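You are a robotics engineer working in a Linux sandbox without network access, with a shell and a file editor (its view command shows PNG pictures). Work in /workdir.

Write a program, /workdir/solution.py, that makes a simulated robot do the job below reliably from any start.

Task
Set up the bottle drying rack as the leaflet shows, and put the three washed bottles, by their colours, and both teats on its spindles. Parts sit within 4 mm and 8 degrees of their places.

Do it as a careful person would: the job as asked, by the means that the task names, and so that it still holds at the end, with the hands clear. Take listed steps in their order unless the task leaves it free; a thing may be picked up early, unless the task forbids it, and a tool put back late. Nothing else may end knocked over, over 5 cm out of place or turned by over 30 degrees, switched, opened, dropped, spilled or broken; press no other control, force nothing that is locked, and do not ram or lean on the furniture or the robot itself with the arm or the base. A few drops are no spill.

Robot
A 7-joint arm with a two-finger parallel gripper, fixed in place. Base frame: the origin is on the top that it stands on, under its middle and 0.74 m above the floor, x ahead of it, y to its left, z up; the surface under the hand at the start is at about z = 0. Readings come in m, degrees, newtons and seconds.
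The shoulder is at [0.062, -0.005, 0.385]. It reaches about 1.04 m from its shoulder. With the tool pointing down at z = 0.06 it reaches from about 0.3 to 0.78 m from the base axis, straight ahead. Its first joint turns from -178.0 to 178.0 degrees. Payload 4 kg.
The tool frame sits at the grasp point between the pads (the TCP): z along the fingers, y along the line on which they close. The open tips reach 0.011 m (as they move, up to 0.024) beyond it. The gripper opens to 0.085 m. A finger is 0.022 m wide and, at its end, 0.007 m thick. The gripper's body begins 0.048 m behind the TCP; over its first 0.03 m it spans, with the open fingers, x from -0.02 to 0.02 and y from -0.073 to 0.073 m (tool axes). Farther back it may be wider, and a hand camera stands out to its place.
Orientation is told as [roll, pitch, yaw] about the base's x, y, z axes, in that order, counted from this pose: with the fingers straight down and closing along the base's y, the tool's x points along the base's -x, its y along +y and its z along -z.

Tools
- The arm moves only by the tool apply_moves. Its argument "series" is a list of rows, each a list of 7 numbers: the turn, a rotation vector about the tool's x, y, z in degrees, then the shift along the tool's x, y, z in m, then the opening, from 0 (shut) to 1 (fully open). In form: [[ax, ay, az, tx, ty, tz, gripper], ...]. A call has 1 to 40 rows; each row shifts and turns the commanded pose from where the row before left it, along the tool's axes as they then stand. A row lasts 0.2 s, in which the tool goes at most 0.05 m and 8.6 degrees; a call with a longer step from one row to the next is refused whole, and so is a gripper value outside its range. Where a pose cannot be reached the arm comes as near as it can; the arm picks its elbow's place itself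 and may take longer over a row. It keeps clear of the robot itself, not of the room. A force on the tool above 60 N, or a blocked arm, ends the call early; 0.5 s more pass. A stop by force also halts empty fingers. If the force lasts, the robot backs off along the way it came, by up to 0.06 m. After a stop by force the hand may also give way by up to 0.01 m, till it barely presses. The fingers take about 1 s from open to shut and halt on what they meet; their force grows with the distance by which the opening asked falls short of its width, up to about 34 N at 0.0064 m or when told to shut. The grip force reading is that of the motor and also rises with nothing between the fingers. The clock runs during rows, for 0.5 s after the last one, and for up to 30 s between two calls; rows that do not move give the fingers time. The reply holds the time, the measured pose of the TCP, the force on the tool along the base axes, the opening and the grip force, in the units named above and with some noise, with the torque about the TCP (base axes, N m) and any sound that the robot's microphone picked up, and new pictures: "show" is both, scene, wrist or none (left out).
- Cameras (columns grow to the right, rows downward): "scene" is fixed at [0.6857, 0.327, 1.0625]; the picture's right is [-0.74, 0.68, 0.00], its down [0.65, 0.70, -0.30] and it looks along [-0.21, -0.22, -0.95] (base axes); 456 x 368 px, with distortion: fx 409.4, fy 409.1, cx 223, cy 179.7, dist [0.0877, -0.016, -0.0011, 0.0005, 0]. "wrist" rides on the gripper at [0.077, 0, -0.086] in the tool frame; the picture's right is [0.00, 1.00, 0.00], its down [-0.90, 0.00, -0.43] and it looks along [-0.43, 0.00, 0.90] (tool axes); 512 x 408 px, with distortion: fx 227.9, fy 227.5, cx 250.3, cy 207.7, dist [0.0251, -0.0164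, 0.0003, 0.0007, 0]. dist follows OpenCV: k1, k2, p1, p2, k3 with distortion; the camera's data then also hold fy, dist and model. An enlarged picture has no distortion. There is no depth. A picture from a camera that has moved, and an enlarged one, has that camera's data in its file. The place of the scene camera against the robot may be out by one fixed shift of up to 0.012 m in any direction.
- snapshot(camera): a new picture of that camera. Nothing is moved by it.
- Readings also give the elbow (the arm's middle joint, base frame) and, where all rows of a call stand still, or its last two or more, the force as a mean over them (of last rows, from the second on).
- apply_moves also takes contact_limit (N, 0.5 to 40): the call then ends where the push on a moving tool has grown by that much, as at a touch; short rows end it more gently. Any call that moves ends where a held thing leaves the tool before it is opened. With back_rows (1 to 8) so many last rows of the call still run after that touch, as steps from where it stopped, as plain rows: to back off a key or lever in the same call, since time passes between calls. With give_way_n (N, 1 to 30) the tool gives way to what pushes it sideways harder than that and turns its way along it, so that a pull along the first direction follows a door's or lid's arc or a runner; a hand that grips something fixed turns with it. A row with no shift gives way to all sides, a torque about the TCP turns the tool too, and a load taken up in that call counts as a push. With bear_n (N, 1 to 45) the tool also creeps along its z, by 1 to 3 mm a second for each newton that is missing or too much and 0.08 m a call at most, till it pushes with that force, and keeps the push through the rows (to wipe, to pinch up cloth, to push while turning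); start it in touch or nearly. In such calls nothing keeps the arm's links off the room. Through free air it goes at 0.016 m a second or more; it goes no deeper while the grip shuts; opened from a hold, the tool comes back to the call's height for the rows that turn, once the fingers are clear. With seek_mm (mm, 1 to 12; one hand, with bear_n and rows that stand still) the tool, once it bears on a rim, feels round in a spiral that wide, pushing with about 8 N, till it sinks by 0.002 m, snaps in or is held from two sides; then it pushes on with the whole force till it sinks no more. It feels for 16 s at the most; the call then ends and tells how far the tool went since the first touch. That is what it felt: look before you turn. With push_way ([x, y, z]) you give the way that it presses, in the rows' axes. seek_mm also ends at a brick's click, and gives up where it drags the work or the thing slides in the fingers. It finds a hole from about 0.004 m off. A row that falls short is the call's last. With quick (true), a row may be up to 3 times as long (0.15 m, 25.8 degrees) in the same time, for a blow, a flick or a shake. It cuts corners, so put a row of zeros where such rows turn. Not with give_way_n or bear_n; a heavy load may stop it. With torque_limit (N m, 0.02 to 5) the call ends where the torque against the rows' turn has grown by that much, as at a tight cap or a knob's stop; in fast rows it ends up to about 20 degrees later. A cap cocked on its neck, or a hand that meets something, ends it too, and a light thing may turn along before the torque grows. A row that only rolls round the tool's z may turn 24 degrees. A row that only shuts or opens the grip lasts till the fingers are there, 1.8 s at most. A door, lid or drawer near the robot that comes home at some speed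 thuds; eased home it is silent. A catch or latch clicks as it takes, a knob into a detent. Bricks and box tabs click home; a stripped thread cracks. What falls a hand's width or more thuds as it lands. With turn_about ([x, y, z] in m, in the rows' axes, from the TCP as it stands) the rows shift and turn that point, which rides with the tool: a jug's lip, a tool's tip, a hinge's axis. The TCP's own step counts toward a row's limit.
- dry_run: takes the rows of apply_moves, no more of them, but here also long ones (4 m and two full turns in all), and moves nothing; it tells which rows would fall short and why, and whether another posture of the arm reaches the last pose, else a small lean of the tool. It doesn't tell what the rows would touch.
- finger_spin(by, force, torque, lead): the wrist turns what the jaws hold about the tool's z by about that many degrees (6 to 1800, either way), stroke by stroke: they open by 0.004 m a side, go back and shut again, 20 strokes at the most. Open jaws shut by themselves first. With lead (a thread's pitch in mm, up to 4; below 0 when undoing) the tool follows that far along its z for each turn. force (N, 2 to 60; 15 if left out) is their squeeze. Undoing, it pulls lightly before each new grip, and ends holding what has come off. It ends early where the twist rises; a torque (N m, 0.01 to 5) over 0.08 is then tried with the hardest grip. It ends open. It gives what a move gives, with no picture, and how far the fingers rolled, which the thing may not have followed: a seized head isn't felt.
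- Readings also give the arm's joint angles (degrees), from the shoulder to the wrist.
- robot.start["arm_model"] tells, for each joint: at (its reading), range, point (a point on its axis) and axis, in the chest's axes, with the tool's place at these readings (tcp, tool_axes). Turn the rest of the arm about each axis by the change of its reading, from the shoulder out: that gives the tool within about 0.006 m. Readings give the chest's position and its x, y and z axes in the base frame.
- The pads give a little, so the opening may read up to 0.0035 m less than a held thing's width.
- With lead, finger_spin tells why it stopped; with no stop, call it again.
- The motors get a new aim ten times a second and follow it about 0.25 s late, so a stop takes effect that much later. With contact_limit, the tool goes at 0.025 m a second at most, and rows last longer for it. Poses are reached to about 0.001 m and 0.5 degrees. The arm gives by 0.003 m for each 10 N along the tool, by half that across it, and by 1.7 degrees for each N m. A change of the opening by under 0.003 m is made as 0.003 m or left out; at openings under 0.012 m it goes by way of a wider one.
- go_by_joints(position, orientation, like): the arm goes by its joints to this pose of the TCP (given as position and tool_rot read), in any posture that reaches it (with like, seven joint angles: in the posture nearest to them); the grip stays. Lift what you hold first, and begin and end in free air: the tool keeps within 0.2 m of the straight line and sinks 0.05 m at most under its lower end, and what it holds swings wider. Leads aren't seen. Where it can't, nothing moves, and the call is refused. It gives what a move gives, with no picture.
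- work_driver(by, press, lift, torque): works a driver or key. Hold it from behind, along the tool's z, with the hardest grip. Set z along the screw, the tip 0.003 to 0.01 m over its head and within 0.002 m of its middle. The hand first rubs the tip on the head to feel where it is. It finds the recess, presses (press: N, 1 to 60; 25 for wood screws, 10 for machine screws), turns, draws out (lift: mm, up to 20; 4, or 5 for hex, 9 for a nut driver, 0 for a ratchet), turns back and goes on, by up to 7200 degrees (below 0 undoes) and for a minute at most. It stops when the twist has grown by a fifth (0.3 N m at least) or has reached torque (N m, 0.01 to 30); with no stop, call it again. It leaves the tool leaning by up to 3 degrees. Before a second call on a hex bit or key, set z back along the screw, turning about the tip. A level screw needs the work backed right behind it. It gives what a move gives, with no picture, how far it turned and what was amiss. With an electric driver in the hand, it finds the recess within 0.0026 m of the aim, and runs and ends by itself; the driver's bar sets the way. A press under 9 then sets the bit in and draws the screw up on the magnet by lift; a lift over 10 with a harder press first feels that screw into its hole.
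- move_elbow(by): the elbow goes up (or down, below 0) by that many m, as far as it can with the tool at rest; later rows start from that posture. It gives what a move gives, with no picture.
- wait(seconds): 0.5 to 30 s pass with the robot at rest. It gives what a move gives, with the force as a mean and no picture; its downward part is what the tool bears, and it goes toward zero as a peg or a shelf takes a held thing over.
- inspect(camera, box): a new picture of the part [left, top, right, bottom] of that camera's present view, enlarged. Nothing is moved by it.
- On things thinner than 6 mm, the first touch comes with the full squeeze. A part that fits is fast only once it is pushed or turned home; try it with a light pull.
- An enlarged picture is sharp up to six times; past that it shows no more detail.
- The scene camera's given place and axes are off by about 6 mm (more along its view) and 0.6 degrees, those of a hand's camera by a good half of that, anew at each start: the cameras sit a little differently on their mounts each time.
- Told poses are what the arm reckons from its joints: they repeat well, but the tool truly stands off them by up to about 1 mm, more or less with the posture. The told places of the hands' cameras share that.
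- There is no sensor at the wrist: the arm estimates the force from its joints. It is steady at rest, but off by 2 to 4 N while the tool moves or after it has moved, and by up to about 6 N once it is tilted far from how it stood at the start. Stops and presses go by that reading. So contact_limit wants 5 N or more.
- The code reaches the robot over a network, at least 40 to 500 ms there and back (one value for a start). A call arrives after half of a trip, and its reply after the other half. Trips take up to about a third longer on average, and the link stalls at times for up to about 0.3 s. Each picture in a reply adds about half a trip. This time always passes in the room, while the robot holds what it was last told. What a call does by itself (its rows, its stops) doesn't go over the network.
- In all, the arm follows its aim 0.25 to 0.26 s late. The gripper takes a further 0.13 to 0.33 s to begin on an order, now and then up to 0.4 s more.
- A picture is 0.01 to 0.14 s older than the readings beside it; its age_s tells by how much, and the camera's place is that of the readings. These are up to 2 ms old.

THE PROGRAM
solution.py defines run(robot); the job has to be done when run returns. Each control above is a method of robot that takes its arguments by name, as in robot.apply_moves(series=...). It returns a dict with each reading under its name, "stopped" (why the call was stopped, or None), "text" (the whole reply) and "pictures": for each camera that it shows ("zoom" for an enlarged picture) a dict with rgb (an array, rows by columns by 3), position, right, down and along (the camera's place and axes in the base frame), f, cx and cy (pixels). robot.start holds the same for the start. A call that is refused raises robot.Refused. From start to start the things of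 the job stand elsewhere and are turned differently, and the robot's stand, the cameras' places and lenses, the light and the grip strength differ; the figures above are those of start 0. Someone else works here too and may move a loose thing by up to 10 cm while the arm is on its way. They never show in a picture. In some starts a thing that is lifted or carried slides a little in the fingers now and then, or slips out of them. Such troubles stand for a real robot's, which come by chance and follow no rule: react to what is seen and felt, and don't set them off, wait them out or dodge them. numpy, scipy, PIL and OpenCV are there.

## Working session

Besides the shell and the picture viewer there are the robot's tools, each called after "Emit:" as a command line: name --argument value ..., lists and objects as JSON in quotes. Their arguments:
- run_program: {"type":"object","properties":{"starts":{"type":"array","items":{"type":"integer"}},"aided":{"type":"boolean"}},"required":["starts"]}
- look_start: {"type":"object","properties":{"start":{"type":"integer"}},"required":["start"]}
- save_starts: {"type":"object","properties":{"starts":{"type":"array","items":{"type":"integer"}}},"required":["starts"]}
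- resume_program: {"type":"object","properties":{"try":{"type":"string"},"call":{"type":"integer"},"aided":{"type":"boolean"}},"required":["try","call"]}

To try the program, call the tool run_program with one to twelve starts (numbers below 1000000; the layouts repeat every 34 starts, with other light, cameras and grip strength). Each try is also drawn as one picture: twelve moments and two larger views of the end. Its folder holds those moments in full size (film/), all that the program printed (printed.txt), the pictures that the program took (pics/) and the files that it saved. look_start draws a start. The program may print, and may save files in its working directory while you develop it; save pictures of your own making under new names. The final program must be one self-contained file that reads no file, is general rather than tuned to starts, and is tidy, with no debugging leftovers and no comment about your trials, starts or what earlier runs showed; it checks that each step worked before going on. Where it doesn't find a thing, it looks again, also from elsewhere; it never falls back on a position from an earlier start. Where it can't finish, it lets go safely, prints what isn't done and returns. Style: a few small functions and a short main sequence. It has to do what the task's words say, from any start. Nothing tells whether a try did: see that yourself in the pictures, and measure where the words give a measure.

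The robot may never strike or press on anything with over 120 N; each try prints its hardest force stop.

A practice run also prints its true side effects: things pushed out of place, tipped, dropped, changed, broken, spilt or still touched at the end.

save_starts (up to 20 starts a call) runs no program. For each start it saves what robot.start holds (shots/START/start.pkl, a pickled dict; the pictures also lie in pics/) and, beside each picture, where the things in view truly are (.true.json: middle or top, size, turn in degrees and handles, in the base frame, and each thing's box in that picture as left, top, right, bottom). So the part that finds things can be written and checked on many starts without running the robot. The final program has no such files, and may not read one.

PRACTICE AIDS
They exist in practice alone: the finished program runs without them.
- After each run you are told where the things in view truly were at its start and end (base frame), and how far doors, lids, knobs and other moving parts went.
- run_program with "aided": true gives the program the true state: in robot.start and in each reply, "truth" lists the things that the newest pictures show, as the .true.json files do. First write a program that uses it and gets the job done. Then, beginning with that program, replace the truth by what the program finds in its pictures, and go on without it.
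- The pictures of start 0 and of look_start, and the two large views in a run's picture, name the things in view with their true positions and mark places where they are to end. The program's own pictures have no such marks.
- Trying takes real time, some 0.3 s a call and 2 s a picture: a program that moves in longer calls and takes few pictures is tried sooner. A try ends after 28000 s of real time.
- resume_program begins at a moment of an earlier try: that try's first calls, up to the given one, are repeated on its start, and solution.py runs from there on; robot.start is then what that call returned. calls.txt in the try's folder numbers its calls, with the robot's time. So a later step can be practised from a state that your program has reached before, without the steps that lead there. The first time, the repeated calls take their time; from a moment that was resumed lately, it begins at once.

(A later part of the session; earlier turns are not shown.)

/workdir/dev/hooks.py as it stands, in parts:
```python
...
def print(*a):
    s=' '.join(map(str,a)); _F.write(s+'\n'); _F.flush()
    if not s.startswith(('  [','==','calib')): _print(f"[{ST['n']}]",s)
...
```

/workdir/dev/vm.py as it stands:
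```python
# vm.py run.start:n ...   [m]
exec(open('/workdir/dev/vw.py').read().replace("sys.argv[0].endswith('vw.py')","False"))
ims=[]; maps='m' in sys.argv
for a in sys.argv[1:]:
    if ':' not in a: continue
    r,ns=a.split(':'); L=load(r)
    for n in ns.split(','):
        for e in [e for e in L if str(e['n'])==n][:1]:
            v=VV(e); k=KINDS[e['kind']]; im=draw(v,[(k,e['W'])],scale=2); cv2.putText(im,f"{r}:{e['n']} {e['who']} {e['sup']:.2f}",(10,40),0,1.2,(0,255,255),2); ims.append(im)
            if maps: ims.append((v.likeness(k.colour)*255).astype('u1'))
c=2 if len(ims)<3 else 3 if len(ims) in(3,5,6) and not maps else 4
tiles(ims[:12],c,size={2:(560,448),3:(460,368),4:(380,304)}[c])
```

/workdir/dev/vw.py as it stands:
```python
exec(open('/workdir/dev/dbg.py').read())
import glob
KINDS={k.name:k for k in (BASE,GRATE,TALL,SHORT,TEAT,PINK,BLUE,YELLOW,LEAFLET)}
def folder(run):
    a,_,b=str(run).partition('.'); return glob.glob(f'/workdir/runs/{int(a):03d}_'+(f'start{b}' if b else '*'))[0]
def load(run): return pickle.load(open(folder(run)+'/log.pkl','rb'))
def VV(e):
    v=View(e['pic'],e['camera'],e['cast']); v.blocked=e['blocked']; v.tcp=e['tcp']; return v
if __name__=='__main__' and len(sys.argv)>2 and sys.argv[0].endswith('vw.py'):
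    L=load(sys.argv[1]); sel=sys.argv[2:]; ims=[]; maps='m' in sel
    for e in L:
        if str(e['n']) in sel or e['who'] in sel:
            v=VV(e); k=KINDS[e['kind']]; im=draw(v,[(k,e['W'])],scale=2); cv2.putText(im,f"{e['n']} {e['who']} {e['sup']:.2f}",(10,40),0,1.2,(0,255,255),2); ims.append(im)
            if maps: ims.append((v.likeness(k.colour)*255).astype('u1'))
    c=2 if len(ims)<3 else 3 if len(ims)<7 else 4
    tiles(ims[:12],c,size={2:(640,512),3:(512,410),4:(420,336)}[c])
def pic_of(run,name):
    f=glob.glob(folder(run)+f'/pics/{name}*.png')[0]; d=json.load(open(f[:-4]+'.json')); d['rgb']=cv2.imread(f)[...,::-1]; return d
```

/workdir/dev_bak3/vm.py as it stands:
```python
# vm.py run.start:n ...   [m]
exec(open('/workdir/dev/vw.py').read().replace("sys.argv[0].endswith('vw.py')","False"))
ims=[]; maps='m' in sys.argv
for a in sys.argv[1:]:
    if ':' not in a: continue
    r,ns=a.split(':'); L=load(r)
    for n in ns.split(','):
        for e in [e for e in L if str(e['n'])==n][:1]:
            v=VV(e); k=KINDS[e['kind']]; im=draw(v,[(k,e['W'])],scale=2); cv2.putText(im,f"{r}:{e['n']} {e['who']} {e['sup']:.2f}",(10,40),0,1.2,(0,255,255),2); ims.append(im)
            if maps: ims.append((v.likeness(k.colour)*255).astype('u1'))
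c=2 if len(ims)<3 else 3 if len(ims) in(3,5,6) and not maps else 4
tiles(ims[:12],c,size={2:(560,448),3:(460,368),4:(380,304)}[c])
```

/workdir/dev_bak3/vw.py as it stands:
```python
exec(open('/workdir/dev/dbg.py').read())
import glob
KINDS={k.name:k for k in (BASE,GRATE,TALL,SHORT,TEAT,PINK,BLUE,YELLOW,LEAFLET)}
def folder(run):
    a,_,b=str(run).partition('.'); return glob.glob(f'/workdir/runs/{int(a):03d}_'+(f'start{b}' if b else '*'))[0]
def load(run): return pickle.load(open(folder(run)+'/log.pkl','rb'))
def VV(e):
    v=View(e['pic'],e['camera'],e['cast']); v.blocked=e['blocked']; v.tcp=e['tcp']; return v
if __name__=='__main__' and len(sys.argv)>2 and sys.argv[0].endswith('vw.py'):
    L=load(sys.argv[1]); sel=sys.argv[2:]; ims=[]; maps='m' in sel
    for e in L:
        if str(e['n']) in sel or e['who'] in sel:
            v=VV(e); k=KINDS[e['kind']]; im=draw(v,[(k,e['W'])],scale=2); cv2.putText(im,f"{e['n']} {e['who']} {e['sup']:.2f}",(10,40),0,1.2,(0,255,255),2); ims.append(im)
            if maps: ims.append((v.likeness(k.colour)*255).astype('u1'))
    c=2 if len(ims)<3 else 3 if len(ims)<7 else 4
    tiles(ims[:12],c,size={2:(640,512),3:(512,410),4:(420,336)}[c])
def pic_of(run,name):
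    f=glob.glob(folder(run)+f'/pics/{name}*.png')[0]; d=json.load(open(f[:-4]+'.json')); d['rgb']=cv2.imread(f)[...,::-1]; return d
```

View /workdir/v/s.png

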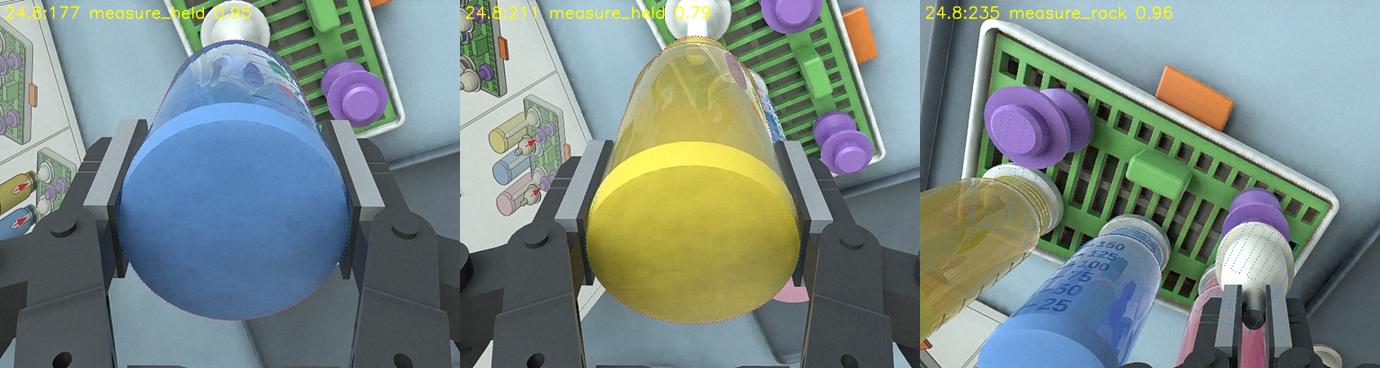

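Emit:
run_program --starts '[1,3,5,9,10,13,16,17,24,26]' --aided true

```text
start 1: the program ran to its end; ended at 566 s after 311 calls; force stops 0; side effects: none; picture: runs/025_start1/film.png
truly, at the start (base frame, m): white drip base middle [0.41, -0.266, 0.013], turned 8.0 degrees; green rack grate middle [0.089, -0.31, 0.022], turned 90.0 degrees; tall white spindle middle [0.609, -0.389, 0.051], turned 0.0 degrees; tall white spindle middle [0.641, -0.311, 0.051], turned -53.0 degrees; tall white spindle middle [0.609, -0.237, 0.051], turned 0.0 degrees; short purple spindle middle [0.205, -0.396, 0.028], turned 0.0 degrees; short purple spindle middle [0.205, -0.342, 0.028], turned 0.0 degrees; washed pink bottle middle [0.78, -0.328, 0.054], turned 160.0 degrees; washed blue bottle middle [0.733, -0.233, 0.058], turned -139.0 degrees; washed yellow bottle middle [0.702, -0.389, 0.058], turned 0.0 degrees; washed silicone teat middle [0.205, -0.286, 0.025], turned 0.0 degrees; washed silicone teat middle [0.205, -0.226, 0.025], turned 0.0 degrees; grate tray middle [0.133, -0.31, 0.007], turned 0.0 degrees; washed bottle tray middle [0.657, -0.313, 0.007], turned 0.0 degrees; bottle rack leaflet middle [0.384, -0.021, 0.133], turned -3.0 degrees
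truly, at the end (base frame, m): white drip base middle [0.41, -0.267, 0.013], turned 7.0 degrees; green rack grate middle [0.408, -0.259, 0.031], turned 7.0 degrees; tall white spindle middle [0.331, -0.242, 0.068], turned 33.0 degrees; tall white spindle middle [0.477, -0.223, 0.068], turned 45.0 degrees; tall white spindle middle [0.404, -0.232, 0.068], turned -99.0 degrees; short purple spindle middle [0.473, -0.284, 0.045], turned 21.0 degrees; short purple spindle middle [0.35, -0.3, 0.045], turned -7.0 degrees; washed pink bottle middle [0.329, -0.243, 0.083], turned 151.0 degrees; washed blue bottle middle [0.404, -0.234, 0.083], turned -132.0 degrees; washed yellow bottle middle [0.478, -0.225, 0.083], turned 21.0 degrees; washed silicone teat middle [0.35, -0.301, 0.081], turned 10.0 degrees; washed silicone teat middle [0.473, -0.285, 0.081], turned -22.0 degrees; bottle rack leaflet middle [0.384, -0.021, 0.133], turned -3.0 degrees; washed bottle tray middle [0.657, -0.313, 0.007], turned 0.0 degrees; grate tray middle [0.133, -0.31, 0.007], turned 0.0 degrees
[147] slide short spindle [-0.1 -0.9 -0.4] tilt 4 fit err [-0.3 -0.9  0.3] lean 3.5/4 0.97
[311] The rack is set up, with the bottles and teats on it.
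[311] end t 558.2 done 11 jams tall12@50 short10@137 short9@144 short10@152 pink12@172 yellow12@228 teat10@268

start 3: the program ran to its end; ended at 379 s after 244 calls; force stops 0; side effects: rack bottle0 is still touched; picture: runs/025_start3/film.png
truly, at the start (base frame, m): white drip base middle [0.448, -0.356, 0.013], turned -2.0 degrees; green rack grate middle [0.139, -0.36, 0.022], turned 90.0 degrees; tall white spindle middle [0.634, -0.436, 0.051], turned 0.0 degrees; tall white spindle middle [0.634, -0.36, 0.051], turned 0.0 degrees; tall white spindle middle [0.634, -0.284, 0.051], turned 0.0 degrees; short purple spindle middle [0.255, -0.446, 0.028], turned 0.0 degrees; short purple spindle middle [0.255, -0.392, 0.028], turned 0.0 degrees; washed pink bottle middle [0.839, -0.399, 0.054], turned -11.0 degrees; washed blue bottle middle [0.727, -0.284, 0.058], turned 0.0 degrees; washed yellow bottle middle [0.727, -0.436, 0.058], turned 0.0 degrees; washed silicone teat middle [0.255, -0.336, 0.025], turned 0.0 degrees; washed silicone teat middle [0.255, -0.276, 0.025], turned 0.0 degrees; bottle rack leaflet middle [0.542, -0.071, 0.133], turned -2.0 degrees; washed bottle tray middle [0.682, -0.36, 0.007], turned 0.0 degrees
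truly, at the end (base frame, m): white drip base middle [0.448, -0.357, 0.013], turned -2.0 degrees; green rack grate middle [0.447, -0.347, 0.031], turned -2.0 degrees; tall white spindle middle [0.375, -0.318, 0.068], turned 27.0 degrees; tall white spindle middle [0.448, -0.321, 0.068], turned 58.0 degrees; tall white spindle middle [0.522, -0.324, 0.068], turned 59.0 degrees; short purple spindle middle [0.508, -0.383, 0.045], turned -4.0 degrees; short purple spindle middle [0.384, -0.378, 0.045], turned -16.0 degrees; washed pink bottle middle [0.138, -0.359, 0.157], turned -27.0 degrees; washed blue bottle middle [0.727, -0.284, 0.058], turned 0.0 degrees; washed yellow bottle middle [0.727, -0.436, 0.058], turned 0.0 degrees; washed silicone teat middle [0.255, -0.336, 0.025], turned 0.0 degrees; washed silicone teat middle [0.255, -0.276, 0.025], turned 0.0 degrees; grate tray middle [0.183, -0.36, 0.007], turned 0.0 degrees
[225] slide short spindle [-2.6 -0.7 -0.8] tilt 4 fit err [ 0.2 -1.8 -0.6] lean 4.2/4 0.97
[241] t=373.3 STOP stopped in row 35: the arm was blocked (upper arm on something outside); the commanded pose is now the measured one [ 143.7 -363.4  203.8]
[241] Setback: stopped in row 35: the arm was blocked (upper arm on something outside); the commanded pose is now the measured one
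[242] t=374.5 STOP stopped in row 2: the arm was blocked (upper arm on something outside); the commanded pose is now the measured one [ 141.5 -366.2  203. ]
[242] Setback: stopped in row 2: the arm was blocked (upper arm on something outside); the commanded pose is now the measured one
[243] t=375.7 STOP stopped in row 2: the arm was blocked (upper arm on something outside); the commanded pose is now the measured one [ 137.3 -369.6  202.6]
[243] Setback: stopped in row 2: the arm was blocked (upper arm on something outside); the commanded pose is now the measured one
[244] t=379.0 STOP stopped in row 11: the arm was blocked (upper arm on something outside); the commanded pose is now the measured one [ 138.  -361.3  197.3]
[244] Setback: stopped in row 11: the arm was blocked (upper arm on something outside); the commanded pose is now the measured one
[244] Not done: pink bottle, blue bottle, yellow bottle, teat, teat
[244] end t 379.0 done 6 jams tall12@47 tall12@77 tall12@83 tall12@91 tall12@99 tall12@107 tall11@133 tall12@141 tall12@148 tall12@154 short9@181 short12@186 short10@192 short9@222

start 5: the program ran to its end; ended at 656 s after 483 calls; force stops 0; side effects: none; picture: runs/025_start5/film.png
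truly, at the start (base frame, m): white drip base middle [0.442, -0.249, 0.013], turned 0.0 degrees; green rack grate middle [0.139, -0.26, 0.022], turned 90.0 degrees; tall white spindle middle [0.634, -0.336, 0.051], turned 0.0 degrees; tall white spindle middle [0.662, -0.262, 0.051], turned -176.0 degrees; tall white spindle middle [0.666, -0.169, 0.051], turned -127.0 degrees; short purple spindle middle [0.255, -0.346, 0.028], turned 0.0 degrees; short purple spindle middle [0.255, -0.292, 0.028], turned 0.0 degrees; washed pink bottle middle [0.849, -0.266, 0.054], turned -125.0 degrees; washed blue bottle middle [0.754, -0.172, 0.058], turned -1.0 degrees; washed yellow bottle middle [0.727, -0.336, 0.058], turned 0.0 degrees; washed silicone teat middle [0.255, -0.236, 0.025], turned 0.0 degrees; washed silicone teat middle [0.255, -0.176, 0.025], turned 0.0 degrees; grate tray middle [0.183, -0.26, 0.007], turned 0.0 degrees
truly, at the end (base frame, m): white drip base middle [0.442, -0.249, 0.013], turned 0.0 degrees; green rack grate middle [0.443, -0.24, 0.031], turned 0.0 degrees; tall white spindle middle [0.37, -0.213, 0.068], turned 44.0 degrees; tall white spindle middle [0.444, -0.213, 0.068], turned -70.0 degrees; tall white spindle middle [0.518, -0.213, 0.068], turned -46.0 degrees; short purple spindle middle [0.505, -0.273, 0.045], turned 14.0 degrees; short purple spindle middle [0.381, -0.273, 0.045], turned -60.0 degrees; washed pink bottle middle [0.371, -0.214, 0.083], turned 142.0 degrees; washed blue bottle middle [0.445, -0.214, 0.083], turned -18.0 degrees; washed yellow bottle middle [0.52, -0.213, 0.083], turned -5.0 degrees; washed silicone teat middle [0.505, -0.273, 0.081], turned -14.0 degrees; washed silicone teat middle [0.381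, -0.273, 0.081], turned -118.0 degrees; bottle rack leaflet middle [0.342, 0.03, 0.133], turned -3.0 degrees; washed bottle tray middle [0.682, -0.26, 0.007], turned 0.0 degrees; grate tray middle [0.183, -0.26, 0.007], turned 0.0 degrees
13 fit err [-3.8 -0.5  0.9] lean 2.7/13 0.84
[220] slide blue bottle [ 2.7 -0.7  2.6] tilt 10 fit err [-4.4  0.3  2.3] lean 2.2/10 0.81
[225] slide blue bottle [ 3.  -1.6  3.8] tilt 12 fit err [-4.1 -0.5  1.7] lean 1.6/12 0.82
[232] slide blue bottle [ 2.8 -1.4  2.8] tilt 11 fit err [-4.5 -0.1  1.6] lean 0.9/11 0.84
[237] slide blue bottle [ 2.8 -1.2  2.3] tilt 11 fit err [-3.7 -0.3  0.7] lean 0.7/11 0.81
[244] slide blue bottle [ 3.  -0.9  2.5] tilt 11 fit err [-3.9  0.1  1. ] lean 0.6/11 0.85
[251] slide blue bottle [ 3.1 -1.5  2.2] tilt 11 fit err [-4.2 -0.4  0.8] lean 0.2/11 0.82
[259] slide blue bottle [ 3.3 -1.2  3.1] tilt 11 fit err [-4.4  0.1  1.1] lean 1.1/11 0.84
[265] slide blue bottle [ 3.3 -1.3  2.6] tilt 11 fit err [-4.6 -0.   0.9] lean 0.5/11 0.84
[271] slide blue bottle [ 3.9 -0.9  2.6] tilt 11 fit err [-4.4  0.2  1.2] lean 0.7/11 0.83
[276] Setback: the blue bottle does not go home
[333] slide yellow bottle [-7.   0.  17.3] tilt 2 fit err [ 4.  -2.2  6.6] lean 6.7/2 0.67
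[338] slide yellow bottle [-6.1 -0.9  5.3] tilt 4 fit err [ 1.7 -1.5  2.5] lean 2.3/4 0.74
[343] slide yellow bottle [-5.8 -1.2  6.1] tilt 2 fit err [ 0.2 -0.9 -1.2] lean 2.7/2 0.78
[374] slide teat [-1.8  0.7  3.4] tilt 4 fit err [-1.2 -0.4 -1.9] lean 2.9/4 0.94
[381] slide teat [-1.2 -1.6 -2.6] tilt 4 fit err [-1.4 -0.3 -2.8] lean 2.9/4 0.94
[389] slide teat [-0.9 -0.5 -3.2] tilt 4 fit err [-0.3 -1.  -2.7] lean 3.4/4 0.93
[395] slide teat [-1.4 -0.7 -2.6] tilt 4 fit err [-0.5 -1.2 -2.5] lean 2.2/4 0.93
[423] slide teat [-2.2  0.3  4.6] tilt 4 fit err [-0.4 -2.5  4.6] lean 0.3/4 0.95
[429] slide teat [-2.1  0.4  3.9] tilt 4 fit err [-0.1 -0.3 -1.7] lean 3.8/4 0.94
[436] slide teat [-0.5 -0.1 -2.2] tilt 4 fit err [-1.   0.  -1.9] lean 2.2/4 0.90
[443] slide teat [-1.1 -1.3 -1.5] tilt 4 fit err [-1.4 -1.2 -1.2] lean 2.8/4 0.92
[449] slide teat [-1.6 -1.5 -1.2] tilt 3 fit err [-0.9 -1.1 -0.9] lean 1.8/3 0.89
[455] slide teat [-0.5 -0.6 -2. ] tilt 3 fit err [-0.8 -0.4 -1.8] lean 2.0/3 0.90
[461] slide teat [-1.4 -1.4 -2.1] tilt 3 fit err [-1.  -0.9 -1.9] lean 2.2/3 0.86
[483] The rack is set up, with the bottles and teats on it.
[483] end t 652.5 done 11 jams tall12@72 pink12@158 blue73@199 blue90@205 blue91@212 blue89@217 blue91@222 blue90@229 blue90@234 blue90@241 blue90@248 blue90@256 blue89@262 blue89@268 blue90@276 blue16@278 yellow8@335 yellow8@340 teat12@371 teat5@378 teat5@386 teat5@392 teat12@420 teat11@426 teat5@433 teat6@440 teat5@446 teat5@452 teat6@458 teat4@465

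start 9: the program ran to its end; ended at 581 s after 331 calls; force stops 0; side effects: none; picture: runs/025_start9/film.png
truly, at the start (base frame, m): white drip base middle [0.392, -0.277, 0.013], turned 5.0 degrees; green rack grate middle [0.089, -0.31, 0.022], turned 90.0 degrees; tall white spindle middle [0.625, -0.378, 0.051], turned 10.0 degrees; tall white spindle middle [0.612, -0.303, 0.051], turned 10.0 degrees; tall white spindle middle [0.599, -0.228, 0.051], turned 10.0 degrees; short purple spindle middle [0.205, -0.396, 0.028], turned 0.0 degrees; short purple spindle middle [0.205, -0.342, 0.028], turned 0.0 degrees; washed pink bottle middle [0.704, -0.287, 0.058], turned 10.0 degrees; washed blue bottle middle [0.691, -0.212, 0.058], turned 10.0 degrees; washed yellow bottle middle [0.717, -0.362, 0.058], turned 10.0 degrees; washed silicone teat middle [0.205, -0.286, 0.025], turned 0.0 degrees; washed silicone teat middle [0.205, -0.226, 0.025], turned 0.0 degrees; grate tray middle [0.133, -0.31, 0.007], turned 0.0 degrees
truly, at the end (base frame, m): white drip base middle [0.392, -0.277, 0.013], turned 5.0 degrees; green rack grate middle [0.392, -0.267, 0.031], turned 5.0 degrees; tall white spindle middle [0.316, -0.246, 0.068], turned 16.0 degrees; tall white spindle middle [0.463, -0.234, 0.068], turned 60.0 degrees; tall white spindle middle [0.39, -0.241, 0.068], turned -136.0 degrees; short purple spindle middle [0.456, -0.295, 0.045], turned 35.0 degrees; short purple spindle middle [0.333, -0.305, 0.045], turned -55.0 degrees; washed pink bottle middle [0.314, -0.246, 0.083], turned 15.0 degrees; washed blue bottle middle [0.388, -0.242, 0.083], turned -17.0 degrees; washed yellow bottle middle [0.462, -0.235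, 0.083], turned 15.0 degrees; washed silicone teat middle [0.455, -0.293, 0.081], turned -10.0 degrees; washed silicone teat middle [0.333, -0.306, 0.081], turned 83.0 degrees; bottle rack leaflet middle [0.389, -0.002, 0.133], turned 12.0 degrees; grate tray middle [0.133, -0.31, 0.007], turned 0.0 degrees; washed bottle tray middle [0.66, -0.294, 0.007], turned 10.0 degrees
[189] slide blue bottle [ 4.2 -1.2  2.2] tilt 14 fit err [-2.8  0.8  0.9] lean 4.0/14 0.76
[195] slide blue bottle [ 2.6 -0.4  1.4] tilt 11 fit err [-3.7  1.6  0.9] lean 2.4/11 0.77
[203] slide blue bottle [ 3.8 -1.5  1.7] tilt 13 fit err [-3.8  1.   0.5] lean 2.1/13 0.77
[209] slide blue bottle [ 3.1 -0.5  1.1] tilt 11 fit err [-3.6  2.   0.4] lean 1.6/11 0.81
[216] slide blue bottle [ 3.6 -0.8  1.6] tilt 11 fit err [-4.   1.5  0.7] lean 0.1/11 0.83
[222] slide blue bottle [ 1.8 -1.1  0.5] tilt 8 fit err [ 0.2 -1.3 -0.3] lean 7.6/8 0.83
[293] slide teat [-0.8 -0.3  3. ] tilt 3 fit err [-0.3 -0.8  3.1] lean 0.6/3 0.95
[301] slide teat [-1.  -0.7  3.3] tilt 3 fit err [-0.4 -2.1  6.1] lean 1.9/3 0.92
[306] slide teat [-0.7 -0.1  5.8] tilt 1 fit err [-0.1 -2.3  5.8] lean 3.1/1 0.93
[311] slide teat [-1.2 -0.3  6.2] tilt 1 fit err [ 0.1 -2.9  5.6] lean 3.6/1 0.93
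[331] The rack is set up, with the bottles and teats on it.
[331] end t 572.9 done 11 jams blue90@186 blue23@192 blue89@200 blue22@206 blue88@213 blue22@219 teat10@290 teat10@298 teat5@303 teat5@308 teat4@313

start 10: the program ran to its end; ended at 711 s after 463 calls; force stops 0; side effects: none; picture: runs/025_start10/film.png
truly, at the start (base frame, m): white drip base middle [0.292, 0.398, 0.013], turned 95.0 degrees; green rack grate middle [0.31, 0.089, 0.022], turned 180.0 degrees; tall white spindle middle [0.423, 0.599, 0.051], turned 91.0 degrees; tall white spindle middle [0.347, 0.598, 0.051], turned 91.0 degrees; tall white spindle middle [0.271, 0.597, 0.051], turned 91.0 degrees; short purple spindle middle [0.396, 0.205, 0.028], turned 90.0 degrees; short purple spindle middle [0.342, 0.205, 0.028], turned 90.0 degrees; washed pink bottle middle [0.35, 0.678, 0.058], turned 25.0 degrees; washed blue bottle middle [0.27, 0.69, 0.058], turned 91.0 degrees; washed yellow bottle middle [0.422, 0.692, 0.058], turned 91.0 degrees; washed silicone teat middle [0.286, 0.205, 0.025], turned 90.0 degrees; washed silicone teat middle [0.226, 0.205, 0.025], turned 90.0 degrees; bottle rack leaflet middle [0.009, 0.467, 0.133], turned 86.0 degrees
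truly, at the end (base frame, m): white drip base middle [0.294, 0.398, 0.013], turned 95.0 degrees; green rack grate middle [0.285, 0.398, 0.031], turned 95.0 degrees; tall white spindle middle [0.251, 0.47, 0.068], turned 156.0 degrees; tall white spindle middle [0.265, 0.322, 0.068], turned -143.0 degrees; tall white spindle middle [0.258, 0.396, 0.068], turned 169.0 degrees; short purple spindle middle [0.323, 0.34, 0.045], turned 36.0 degrees; washed pink bottle middle [0.266, 0.324, 0.083], turned 44.0 degrees; washed blue bottle middle [0.259, 0.397, 0.083], turned 81.0 degrees; washed yellow bottle middle [0.252, 0.471, 0.083], turned 113.0 degrees; washed silicone teat middle [0.324, 0.341, 0.081], turned 80.0 degrees; washed silicone teat middle [0.324, 0.463, 0.084], turned 78.0 degrees
[311] slide teat [ 0.7  0.2 -3.2] tilt 3 fit err [-2.2  0.2 -3.7] lean 4.7/3 0.94
[320] Setback: the teat may not sit right
[348] Setback: the teat is not on its seat
[375] Setback: the short spindle is not on its seat
[404] Setback: no short spindle was found within reach
[433] Setback: no short spindle was found within reach
[462] Setback: no short spindle was found within reach
[463] Not done: short spindle, teat
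[463] end t 711.0 done 9 jams short10@113 short10@119 short11@125 short12@132 yellow11@219 teat6@280 teat7@285 teat7@290 teat6@295 teat6@301 teat5@308 teat4@316

start 13: the program ran to its end; ended at 545 s after 301 calls; force stops 0; side effects: none; picture: runs/025_start13/film.png
truly, at the start (base frame, m): white drip base middle [0.495, -0.082, 0.013], turned 135.0 degrees; green rack grate middle [0.722, -0.283, 0.022], turned -135.0 degrees; tall white spindle middle [0.426, 0.12, 0.051], turned 135.0 degrees; tall white spindle middle [0.372, 0.067, 0.051], turned 135.0 degrees; tall white spindle middle [0.318, 0.013, 0.051], turned 135.0 degrees; short purple spindle middle [0.701, -0.14, 0.028], turned 135.0 degrees; short purple spindle middle [0.663, -0.179, 0.028], turned 135.0 degrees; washed pink bottle middle [0.306, 0.132, 0.058], turned 135.0 degrees; washed blue bottle middle [0.245, 0.069, 0.058], turned -138.0 degrees; washed yellow bottle middle [0.262, 0.231, 0.054], turned 25.0 degrees; washed silicone teat middle [0.623, -0.218, 0.025], turned 135.0 degrees; washed silicone teat middle [0.581, -0.261, 0.025], turned 135.0 degrees; bottle rack leaflet middle [0.408, -0.346, 0.133], turned 128.0 degrees; grate tray middle [0.691, -0.252, 0.007], turned 135.0 degrees; washed bottle tray middle [0.338, 0.101, 0.007], turned 135.0 degrees
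truly, at the end (base frame, m): white drip base middle [0.495, -0.082, 0.013], turned 135.0 degrees; green rack grate middle [0.487, -0.089, 0.031], turned 135.0 degrees; tall white spindle middle [0.415, -0.056, 0.068], turned 148.0 degrees; tall white spindle middle [0.467, -0.109, 0.068], turned -164.0 degrees; tall white spindle middle [0.519, -0.161, 0.068], turned 150.0 degrees; short purple spindle middle [0.466, -0.022, 0.045], turned -120.0 degrees; washed pink bottle middle [0.518, -0.161, 0.083], turned 89.0 degrees; washed blue bottle middle [0.467, -0.11, 0.083], turned 176.0 degrees; washed yellow bottle middle [0.415, -0.057, 0.083], turned 89.0 degrees; washed silicone teat middle [0.554, -0.11, 0.081], turned -167.0 degrees; washed silicone teat middle [0.467, -0.023, 0.081], turned -179.0 degrees; bottle rack leaflet middle [0.408, -0.346, 0.133], turned 128.0 degrees; washed bottle tray middle [0.338, 0.101, 0.007], turned 135.0 degrees; grate tray middle [0.691, -0.253, 0.007], turned 135.0 degrees
[25] slide grate [ 1.3 -1.   4.6] tilt 0 fit err [-0.3 -0.4 -0.4] lean 0.3/0 yaw -0.2 0.99
[175] Setback: the arm fell short
[238] slide yellow bottle [ 1.5 -0.5  8.3] tilt 1 fit err [ 0.1 -0.6  0.1] lean 0.4/1 0.68
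[301] The rack is set up, with the bottles and teats on it.
[301] end t 537.6 done 11 jams blue11@201

start 16: the program ran to its end; ended at 530 s after 348 calls; force stops 0; side effects: none; picture: runs/025_start16/film.png
truly, at the start (base frame, m): white drip base middle [0.332, -0.246, 0.013], turned 3.0 degrees; green rack grate middle [0.039, -0.26, 0.022], turned 90.0 degrees; tall white spindle middle [0.534, -0.336, 0.051], turned 0.0 degrees; tall white spindle middle [0.534, -0.26, 0.051], turned 0.0 degrees; tall white spindle middle [0.529, -0.193, 0.051], turned 102.0 degrees; short purple spindle middle [0.155, -0.346, 0.028], turned 0.0 degrees; short purple spindle middle [0.155, -0.292, 0.028], turned 0.0 degrees; washed pink bottle middle [0.743, -0.311, 0.054], turned 81.0 degrees; washed blue bottle middle [0.603, -0.186, 0.058], turned 162.0 degrees; washed yellow bottle middle [0.627, -0.336, 0.058], turned 0.0 degrees; washed silicone teat middle [0.155, -0.236, 0.025], turned 0.0 degrees; washed silicone teat middle [0.155, -0.176, 0.025], turned 0.0 degrees; bottle rack leaflet middle [0.422, 0.026, 0.133], turned 1.0 degrees; washed bottle tray middle [0.582, -0.26, 0.007], turned 0.0 degrees
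truly, at the end (base frame, m): white drip base middle [0.333, -0.245, 0.013], turned 3.0 degrees; green rack grate middle [0.334, -0.234, 0.031], turned 3.0 degrees; tall white spindle middle [0.259, -0.211, 0.068], turned 34.0 degrees; tall white spindle middle [0.406, -0.203, 0.068], turned 64.0 degrees; tall white spindle middle [0.333, -0.207, 0.068], turned -137.0 degrees; short purple spindle middle [0.397, -0.264, 0.045], turned 21.0 degrees; short purple spindle middle [0.273, -0.271, 0.045], turned -56.0 degrees; washed pink bottle middle [0.26, -0.21, 0.083], turned -20.0 degrees; washed blue bottle middle [0.334, -0.208, 0.083], turned 151.0 degrees; washed yellow bottle middle [0.407, -0.201, 0.083], turned 3.0 degrees; washed silicone teat middle [0.273, -0.271, 0.081], turned 64.0 degrees; washed silicone teat middle [0.397, -0.264, 0.081], turned -8.0 degrees; bottle rack leaflet middle [0.422, 0.026, 0.133], turned 1.0 degrees; grate tray middle [0.083, -0.26, 0.007], turned 0.0 degrees; washed bottle tray middle [0.582, -0.26, 0.007], turned 0.0 degrees
[236] slide yellow bottle [3.9 0.2 1.4] tilt 12 fit err [ 0.8  0.3 -0.3] lean 12.3/12 0.69
[263] slide teat [ 0.3  1.5 -1.8] tilt 4 fit err [-0.5 -0.4 -2.7] lean 9.7/4 0.83
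[271] slide teat [-1.7  0.2 -2.8] tilt 5 fit err [ 0.7 -1.5 -3.7] lean 8.9/5 0.92
[301] slide teat [-0.5  1.5  6.5] tilt 2 fit err [-0.1  1.2 -0.9] lean 1.9/2 0.94
[309] slide teat [-0.6  1.1 -1.9] tilt 4 fit err [-0.2  0.2 -1.7] lean 2.9/4 0.92
[348] The rack is set up, with the bottles and teats on it.
[348] end t 525.9 done 11 jams tall12@75 short10@142 short9@148 pink12@171 yellow89@233 teat6@260 teat5@268 teat4@276 teat14@298 teat6@306 teat6@314 teat7@322

start 17: the program ran to its end; ended at 566 s after 334 calls; force stops 0; side effects: none; picture: runs/025_start17/film.png
truly, at the start (base frame, m): white drip base middle [0.421, 0.078, 0.013], turned -46.0 degrees; green rack grate middle [0.282, -0.156, 0.022], turned 135.0 degrees; tall white spindle middle [0.686, 0.14, 0.051], turned 45.0 degrees; tall white spindle middle [0.632, 0.194, 0.051], turned 45.0 degrees; tall white spindle middle [0.578, 0.248, 0.051], turned 45.0 degrees; short purple spindle middle [0.425, -0.135, 0.028], turned 45.0 degrees; short purple spindle middle [0.387, -0.097, 0.028], turned 45.0 degrees; washed pink bottle middle [0.698, 0.26, 0.058], turned 45.0 degrees; washed blue bottle middle [0.635, 0.303, 0.058], turned 138.0 degrees; washed yellow bottle middle [0.833, 0.296, 0.054], turned -20.0 degrees; washed silicone teat middle [0.347, -0.057, 0.025], turned 45.0 degrees; washed silicone teat middle [0.305, -0.015, 0.025], turned 45.0 degrees; washed bottle tray middle [0.666, 0.228, 0.007], turned 45.0 degrees; bottle rack leaflet middle [0.328, 0.331, 0.133], turned 41.0 degrees
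truly, at the end (base frame, m): white drip base middle [0.421, 0.079, 0.013], turned -46.0 degrees; green rack grate middle [0.428, 0.087, 0.031], turned -46.0 degrees; tall white spindle middle [0.448, 0.106, 0.068], turned 42.0 degrees; tall white spindle middle [0.5, 0.053, 0.068], turned 148.0 degrees; short purple spindle middle [0.448, 0.02, 0.045], turned -53.0 degrees; short purple spindle middle [0.361, 0.109, 0.045], turned -45.0 degrees; washed pink bottle middle [0.396, 0.161, 0.083], turned 74.0 degrees; washed blue bottle middle [0.449, 0.107, 0.083], turned 94.0 degrees; washed yellow bottle middle [0.5, 0.055, 0.083], turned -68.0 degrees; washed silicone teat middle [0.448, 0.019, 0.081], turned -71.0 degrees; washed silicone teat middle [0.366, 0.105, 0.084], turned -71.0 degrees; bottle rack leaflet middle [0.328, 0.331, 0.133], turned 41.0 degrees; grate tray middle [0.313, -0.125, 0.007], turned 45.0 degrees; washed bottle tray middle [0.666, 0.228, 0.007], turned 45.0 degrees
[28] slide grate [-0.6 -0.5 10. ] tilt 1 fit err [ 0.7  1.3 -1. ] lean 0.5/1 yaw -0.3 0.99
[224] Setback: the rack is not where it was
[289] slide teat [-0.1 -0.1  1.2] tilt 5 fit err [-0.5  2.7 -5.2] lean 0.7/5 0.97
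[334] The rack is set up, with the bottles and teats on it.
[334] end t 564.6 done 11 jams blue10@179 yellow10@202 yellow72@222 yellow16@226 teat8@286

start 24: the program ran to its end; ended at 472 s after 291 calls; force stops 0; side effects: none; picture: runs/025_start24/film.png
truly, at the start (base frame, m): white drip base middle [0.49, -0.188, 0.013], turned 1.0 degrees; green rack grate middle [0.189, -0.21, 0.022], turned 90.0 degrees; tall white spindle middle [0.684, -0.286, 0.051], turned 0.0 degrees; tall white spindle middle [0.684, -0.21, 0.051], turned 0.0 degrees; tall white spindle middle [0.684, -0.134, 0.051], turned 0.0 degrees; short purple spindle middle [0.305, -0.296, 0.028], turned 0.0 degrees; short purple spindle middle [0.305, -0.242, 0.028], turned 0.0 degrees; washed pink bottle middle [0.911, -0.176, 0.054], turned -60.0 degrees; washed blue bottle middle [0.774, -0.152, 0.058], turned -125.0 degrees; washed yellow bottle middle [0.777, -0.286, 0.058], turned 0.0 degrees; washed silicone teat middle [0.305, -0.186, 0.025], turned 0.0 degrees; washed silicone teat middle [0.305, -0.126, 0.025], turned 0.0 degrees; bottle rack leaflet middle [0.519, 0.044, 0.133], turned -2.0 degrees
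truly, at the end (base frame, m): white drip base middle [0.49, -0.188, 0.013], turned 1.0 degrees; green rack grate middle [0.491, -0.177, 0.031], turned 1.0 degrees; tall white spindle middle [0.564, -0.147, 0.068], turned 47.0 degrees; tall white spindle middle [0.416, -0.151, 0.068], turned 135.0 degrees; tall white spindle middle [0.49, -0.149, 0.068], turned 75.0 degrees; short purple spindle middle [0.553, -0.208, 0.045], turned -6.0 degrees; short purple spindle middle [0.429, -0.211, 0.045], turned -58.0 degrees; washed pink bottle middle [0.416, -0.15, 0.083], turned -8.0 degrees; washed blue bottle middle [0.489, -0.148, 0.083], turned -137.0 degrees; washed yellow bottle middle [0.565, -0.147, 0.083], turned -11.0 degrees; washed silicone teat middle [0.429, -0.212, 0.081], turned -32.0 degrees; washed silicone teat middle [0.554, -0.206, 0.081], turned -13.0 degrees; bottle rack leaflet middle [0.519, 0.044, 0.133], turned -2.0 degrees; grate tray middle [0.233, -0.21, 0.007], turned 0.0 degrees; washed bottle tray middle [0.732, -0.21, 0.007], turned 0.0 degrees
[26] slide grate [-1.5  1.5  7.5] tilt 0 fit err [-0.8  0.5 -0.4] lean 0.2/0 yaw 0.5 0.99
[291] The rack is set up, with the bottles and teats on it.
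[291] end t 468.4 done 11 jams pink10@154 yellow17@211 teat4@251

start 26: the program ran to its end; ended at 611 s after 392 calls; force stops 0; side effects: none; picture: runs/025_start26/film.png
truly, at the start (base frame, m): white drip base middle [0.442, -0.333, 0.013], turned 3.0 degrees; green rack grate middle [0.139, -0.36, 0.022], turned 90.0 degrees; tall white spindle middle [0.634, -0.436, 0.051], turned 0.0 degrees; tall white spindle middle [0.695, -0.357, 0.051], turned 73.0 degrees; tall white spindle middle [0.634, -0.284, 0.051], turned 0.0 degrees; short purple spindle middle [0.255, -0.446, 0.028], turned 0.0 degrees; short purple spindle middle [0.255, -0.392, 0.028], turned 0.0 degrees; washed pink bottle middle [0.812, -0.371, 0.054], turned 32.0 degrees; washed blue bottle middle [0.713, -0.277, 0.058], turned -160.0 degrees; washed yellow bottle middle [0.727, -0.436, 0.058], turned 0.0 degrees; washed silicone teat middle [0.255, -0.336, 0.025], turned 0.0 degrees; washed silicone teat middle [0.255, -0.276, 0.025], turned 0.0 degrees; bottle rack leaflet middle [0.456, -0.08, 0.133], turned -10.0 degrees; grate tray middle [0.183, -0.36, 0.007], turned 0.0 degrees; washed bottle tray middle [0.682, -0.36, 0.007], turned 0.0 degrees
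truly, at the end (base frame, m): white drip base middle [0.442, -0.333, 0.013], turned 3.0 degrees; green rack grate middle [0.443, -0.324, 0.031], turned 3.0 degrees; tall white spindle middle [0.368, -0.3, 0.068], turned 31.0 degrees; tall white spindle middle [0.516, -0.294, 0.068], turned -144.0 degrees; tall white spindle middle [0.441, -0.297, 0.068], turned 106.0 degrees; short purple spindle middle [0.506, -0.354, 0.045], turned 20.0 degrees; short purple spindle middle [0.383, -0.36, 0.045], turned -58.0 degrees; washed pink bottle middle [0.368, -0.302, 0.083], turned -27.0 degrees; washed blue bottle middle [0.442, -0.298, 0.083], turned -159.0 degrees; washed yellow bottle middle [0.516, -0.295, 0.083], turned -1.0 degrees; washed silicone teat middle [0.382, -0.359, 0.081], turned -9.0 degrees; washed silicone teat middle [0.506, -0.354, 0.081], turned -26.0 degrees; bottle rack leaflet middle [0.456, -0.08, 0.133], turned -10.0 degrees; washed bottle tray middle [0.682, -0.36, 0.007], turned 0.0 degrees; grate tray middle [0.183, -0.36, 0.007], turned 0.0 degrees
[76] slide tall spindle [ 4.1  0.2 -4.5] tilt 1 fit err [-2.9  2.7 -4.1] lean 0.6/1 0.68
[84] slide tall spindle [ 2.8 -0.2 -4.7] tilt 1 fit err [-2.1  1.5 -3.9] lean 1.7/1 0.71
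[89] slide tall spindle [ 3.   0.7 -3.6] tilt 0 fit err [-1.4  2.4 -3.2] lean 0.3/0 0.74
[265] slide blue bottle [-5.8  0.5 16.2] tilt 1 fit err [0.9 0.8 9.7] lean 1.6/1 0.37
[270] slide blue bottle [-1.5  0.9  9. ] tilt 3 fit err [0.4 0.7 0. ] lean 3.0/3 0.83
[311] slide yellow bottle [10.2  0.9 -0.5] tilt 13 fit err [-7.7  3.8 -7.6] lean 11.8/13 0.60
[316] slide yellow bottle [ 8.9  0.6 -5.4] tilt 1 fit err [-9.5  4.8 -3.7] lean 9.8/1 0.46
[321] slide yellow bottle [10.9 -0.2 -3.3] tilt 7 fit err [-7.9  3.8 -2.8] lean 3.5/7 0.48
[327] slide yellow bottle [ 8.8  0.6 -1.4] tilt 9 fit err [ 0.1  0.1 -0.4] lean 9.5/9 0.52
[392] The rack is set up, with the bottles and teats on it.
[392] end t 606.5 done 11 jams tall14@47 tall7@73 tall7@81 tall8@86 tall8@92 tall9@98 tall11@103 tall12@108 short11@160 short9@165 short10@170 short11@176 short10@181 pink13@226 blue10@267 yellow12@290 yellow67@308 yellow14@313 yellow82@318 yellow85@324 teat4@374
```

```bash
cd /workdir; grep -h "measure_held  blue" runs/025_start5/dev.txt | head -3;  python3 dev/vm.py 25.5:196,220 25.26:76,311,316 25.17:289
```

```text
  [197] measure_held  blue bottle   sup 0.75 moved [-22.    6.    9.9] err [-6.6  0.5  4.5] lean 17.9/0
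  [202] measure_held  blue bottle   sup 0.77 moved [11.9 -3.4  0.4] err [-2.6 -0.1  1.9] lean 7.3/17
  [208] measure_held  blue bottle   sup 0.78 moved [-6.3  1.6  0.3] err [-4.5  0.3  2.5] lean 4.4/9
```

View /workdir/v/s.png

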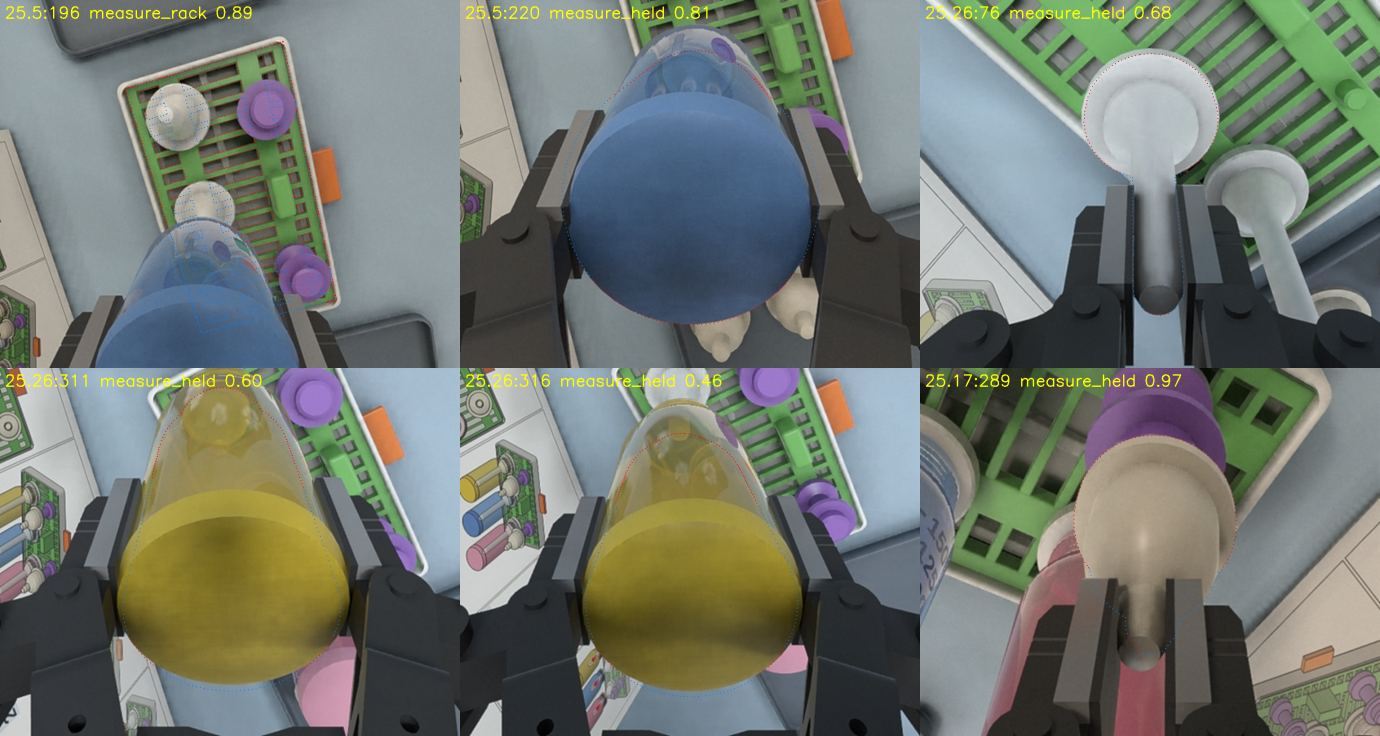

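```bash
cd /workdir; python3 - <<'EOF'
import json
seen=set()
for t in json.load(open('shots/0/pics/000_scene.true.json'))['things']:
    if t['name'] not in seen and any(w in t['name'] for w in('teat','short','pink')): seen.add(t['name']); print({k:v for k,v in t.items() if k!='box'})
EOF
sed -n '/== tall/,/== short/p' runs/025_start3/dev.txt | grep "held\|lower\|rack" | sed -n 10,32p | cut -c1-125; python3 dev/vm.py 25.26:76 25.3:80 25.5:197 25.9:301 m
```

```text
{'name': 'short purple spindle', 'centre': [0.701, -0.07, 0.028], 'size': [0.038, 0.037, 0.048], 'yaw': 135.0, 'tilt': 0, 'foot_top_z': [0.004, 0.052]}
{'name': 'washed pink bottle', 'centre': [0.308, 0.225, 0.058], 'size': [0.052, 0.052, 0.108], 'yaw': 134.0, 'tilt': 0, 'foot_top_z': [0.004, 0.112]}
{'name': 'washed silicone teat', 'centre': [0.623, -0.148, 0.025], 'size': [0.046, 0.046, 0.041], 'yaw': 135.0, 'tilt': 0, 'foot_top_z': [0.004, 0.045]}
  [67] lower left 0.3 F [-0.9, 1.1, 2.8] stop False stance [-32.1 678.4  88.3 -62.6  -0.   -0.2] j7 -45.6
  [70] measure_rack  grate         sup 0.94 moved [ 0.3  0.9 -0.2] err [ 1.5 -1.7 -0.2] lean 0.1/0 yaw -0.3
  [72] measure_rack  grate         sup 0.98 moved [-0.1 -0.1 -0.2] err [ 1.4 -1.8 -0.2] lean 0.1/0 yaw -0.3
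  [73] measure_held  tall spindle  sup 0.93 moved [-1.1  1.7 -0.1] err [ 1.4 -1.9 -0.4] lean 0.9/0
  [77] lower left 15.0 F [-0.7, 0.1, 4.0] stop True stance [-39.6 507.4 117.4   1.5  -0.   -1.6] j7 26.9
  [79] measure_rack  grate         sup 0.96 moved [ 0.1 -0.4 -0.3] err [ 1.5 -2.2 -0.3] lean 0.1/0 yaw -0.3
  [80] measure_held  tall spindle  sup 0.91 moved [-0.4  0.3  0.2] err [ 1.5 -2.   0.1] lean 0.4/1
  [83] lower left 15.0 F [0.0, 0.3, 3.0] stop True stance [-39.5 507.4 117.2   1.9  -0.   -2.1] j7 27.3
  [85] measure_rack  grate         sup 0.97 moved [-0.   0.2 -0.4] err [ 1.5 -1.9 -0.4] lean 0.2/0 yaw -0.3
  [86] measure_held  tall spindle  sup 0.87 moved [-0.1  0.  -0.2] err [ 1.9 -1.7 -0.3] lean 0.3/1
  [91] lower left 14.9 F [0.2, 2.1, 4.2] stop True stance [-39.6 507.5 117.3   2.   -0.   -2.1] j7 27.0
  [93] measure_rack  grate         sup 0.96 moved [-0.  -0.1 -0.5] err [ 1.5 -2.  -0.5] lean 0.2/0 yaw -0.3
  [94] measure_held  tall spindle  sup 0.87 moved [-0.   0.   0.1] err [ 1.5 -2.6 -0.3] lean 0.4/1
  [99] lower left 15.3 F [0.1, 0.1, 2.6] stop True stance [-39.5 508.3 117.5   1.4  -0.   -2.1] j7 26.2
  [101] measure_rack  grate         sup 0.96 moved [-0.1 -0.1 -0.3] err [ 1.4 -2.1 -0.3] lean 0.2/0 yaw -0.3
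  [102] measure_held  tall spindle  sup 0.89 moved [-0.1  0.1 -0. ] err [ 1.6 -1.8 -0.4] lean 0.1/1
  [107] lower left 14.9 F [-0.4, 1.5, 1.0] stop True stance [-39.6 507.1 117.2   2.   -0.2  -2.1] j7 26.3
  [109] measure_rack  grate         sup 0.97 moved [ 0.1  0.2 -0.4] err [ 1.5 -2.  -0.4] lean 0.2/0 yaw -0.3
  [110] measure_held  tall spindle  sup 0.88 moved [-0.3  0.3 -0.1] err [ 1.3 -2.5 -0.4] lean 0.4/1
  [112] lower left 2.9 F [-0.6, 1.2, 7.9] stop False stance [-39.4 505.8 105.2   1.6  -0.1  -2.5] j7 26.8
  [115] measure_rack  grate         sup 0.94 moved [ 0.1 -0.1 -0.2] err [ 1.6 -2.1 -0.2] lean 0.2/0 yaw -0.3
  [124] lower left -1.2 F [0.7, 0.0, 3.5] stop False stance [-26.4 640.8  86.1 -65.1   0.1  -0.1] j7 -43.8
  [127] measure_rack  grate         sup 0.95 moved [ 0.3  0.5 -0.5] err [ 1.9 -1.5 -0.5] lean 0.2/0 yaw -0.3
```

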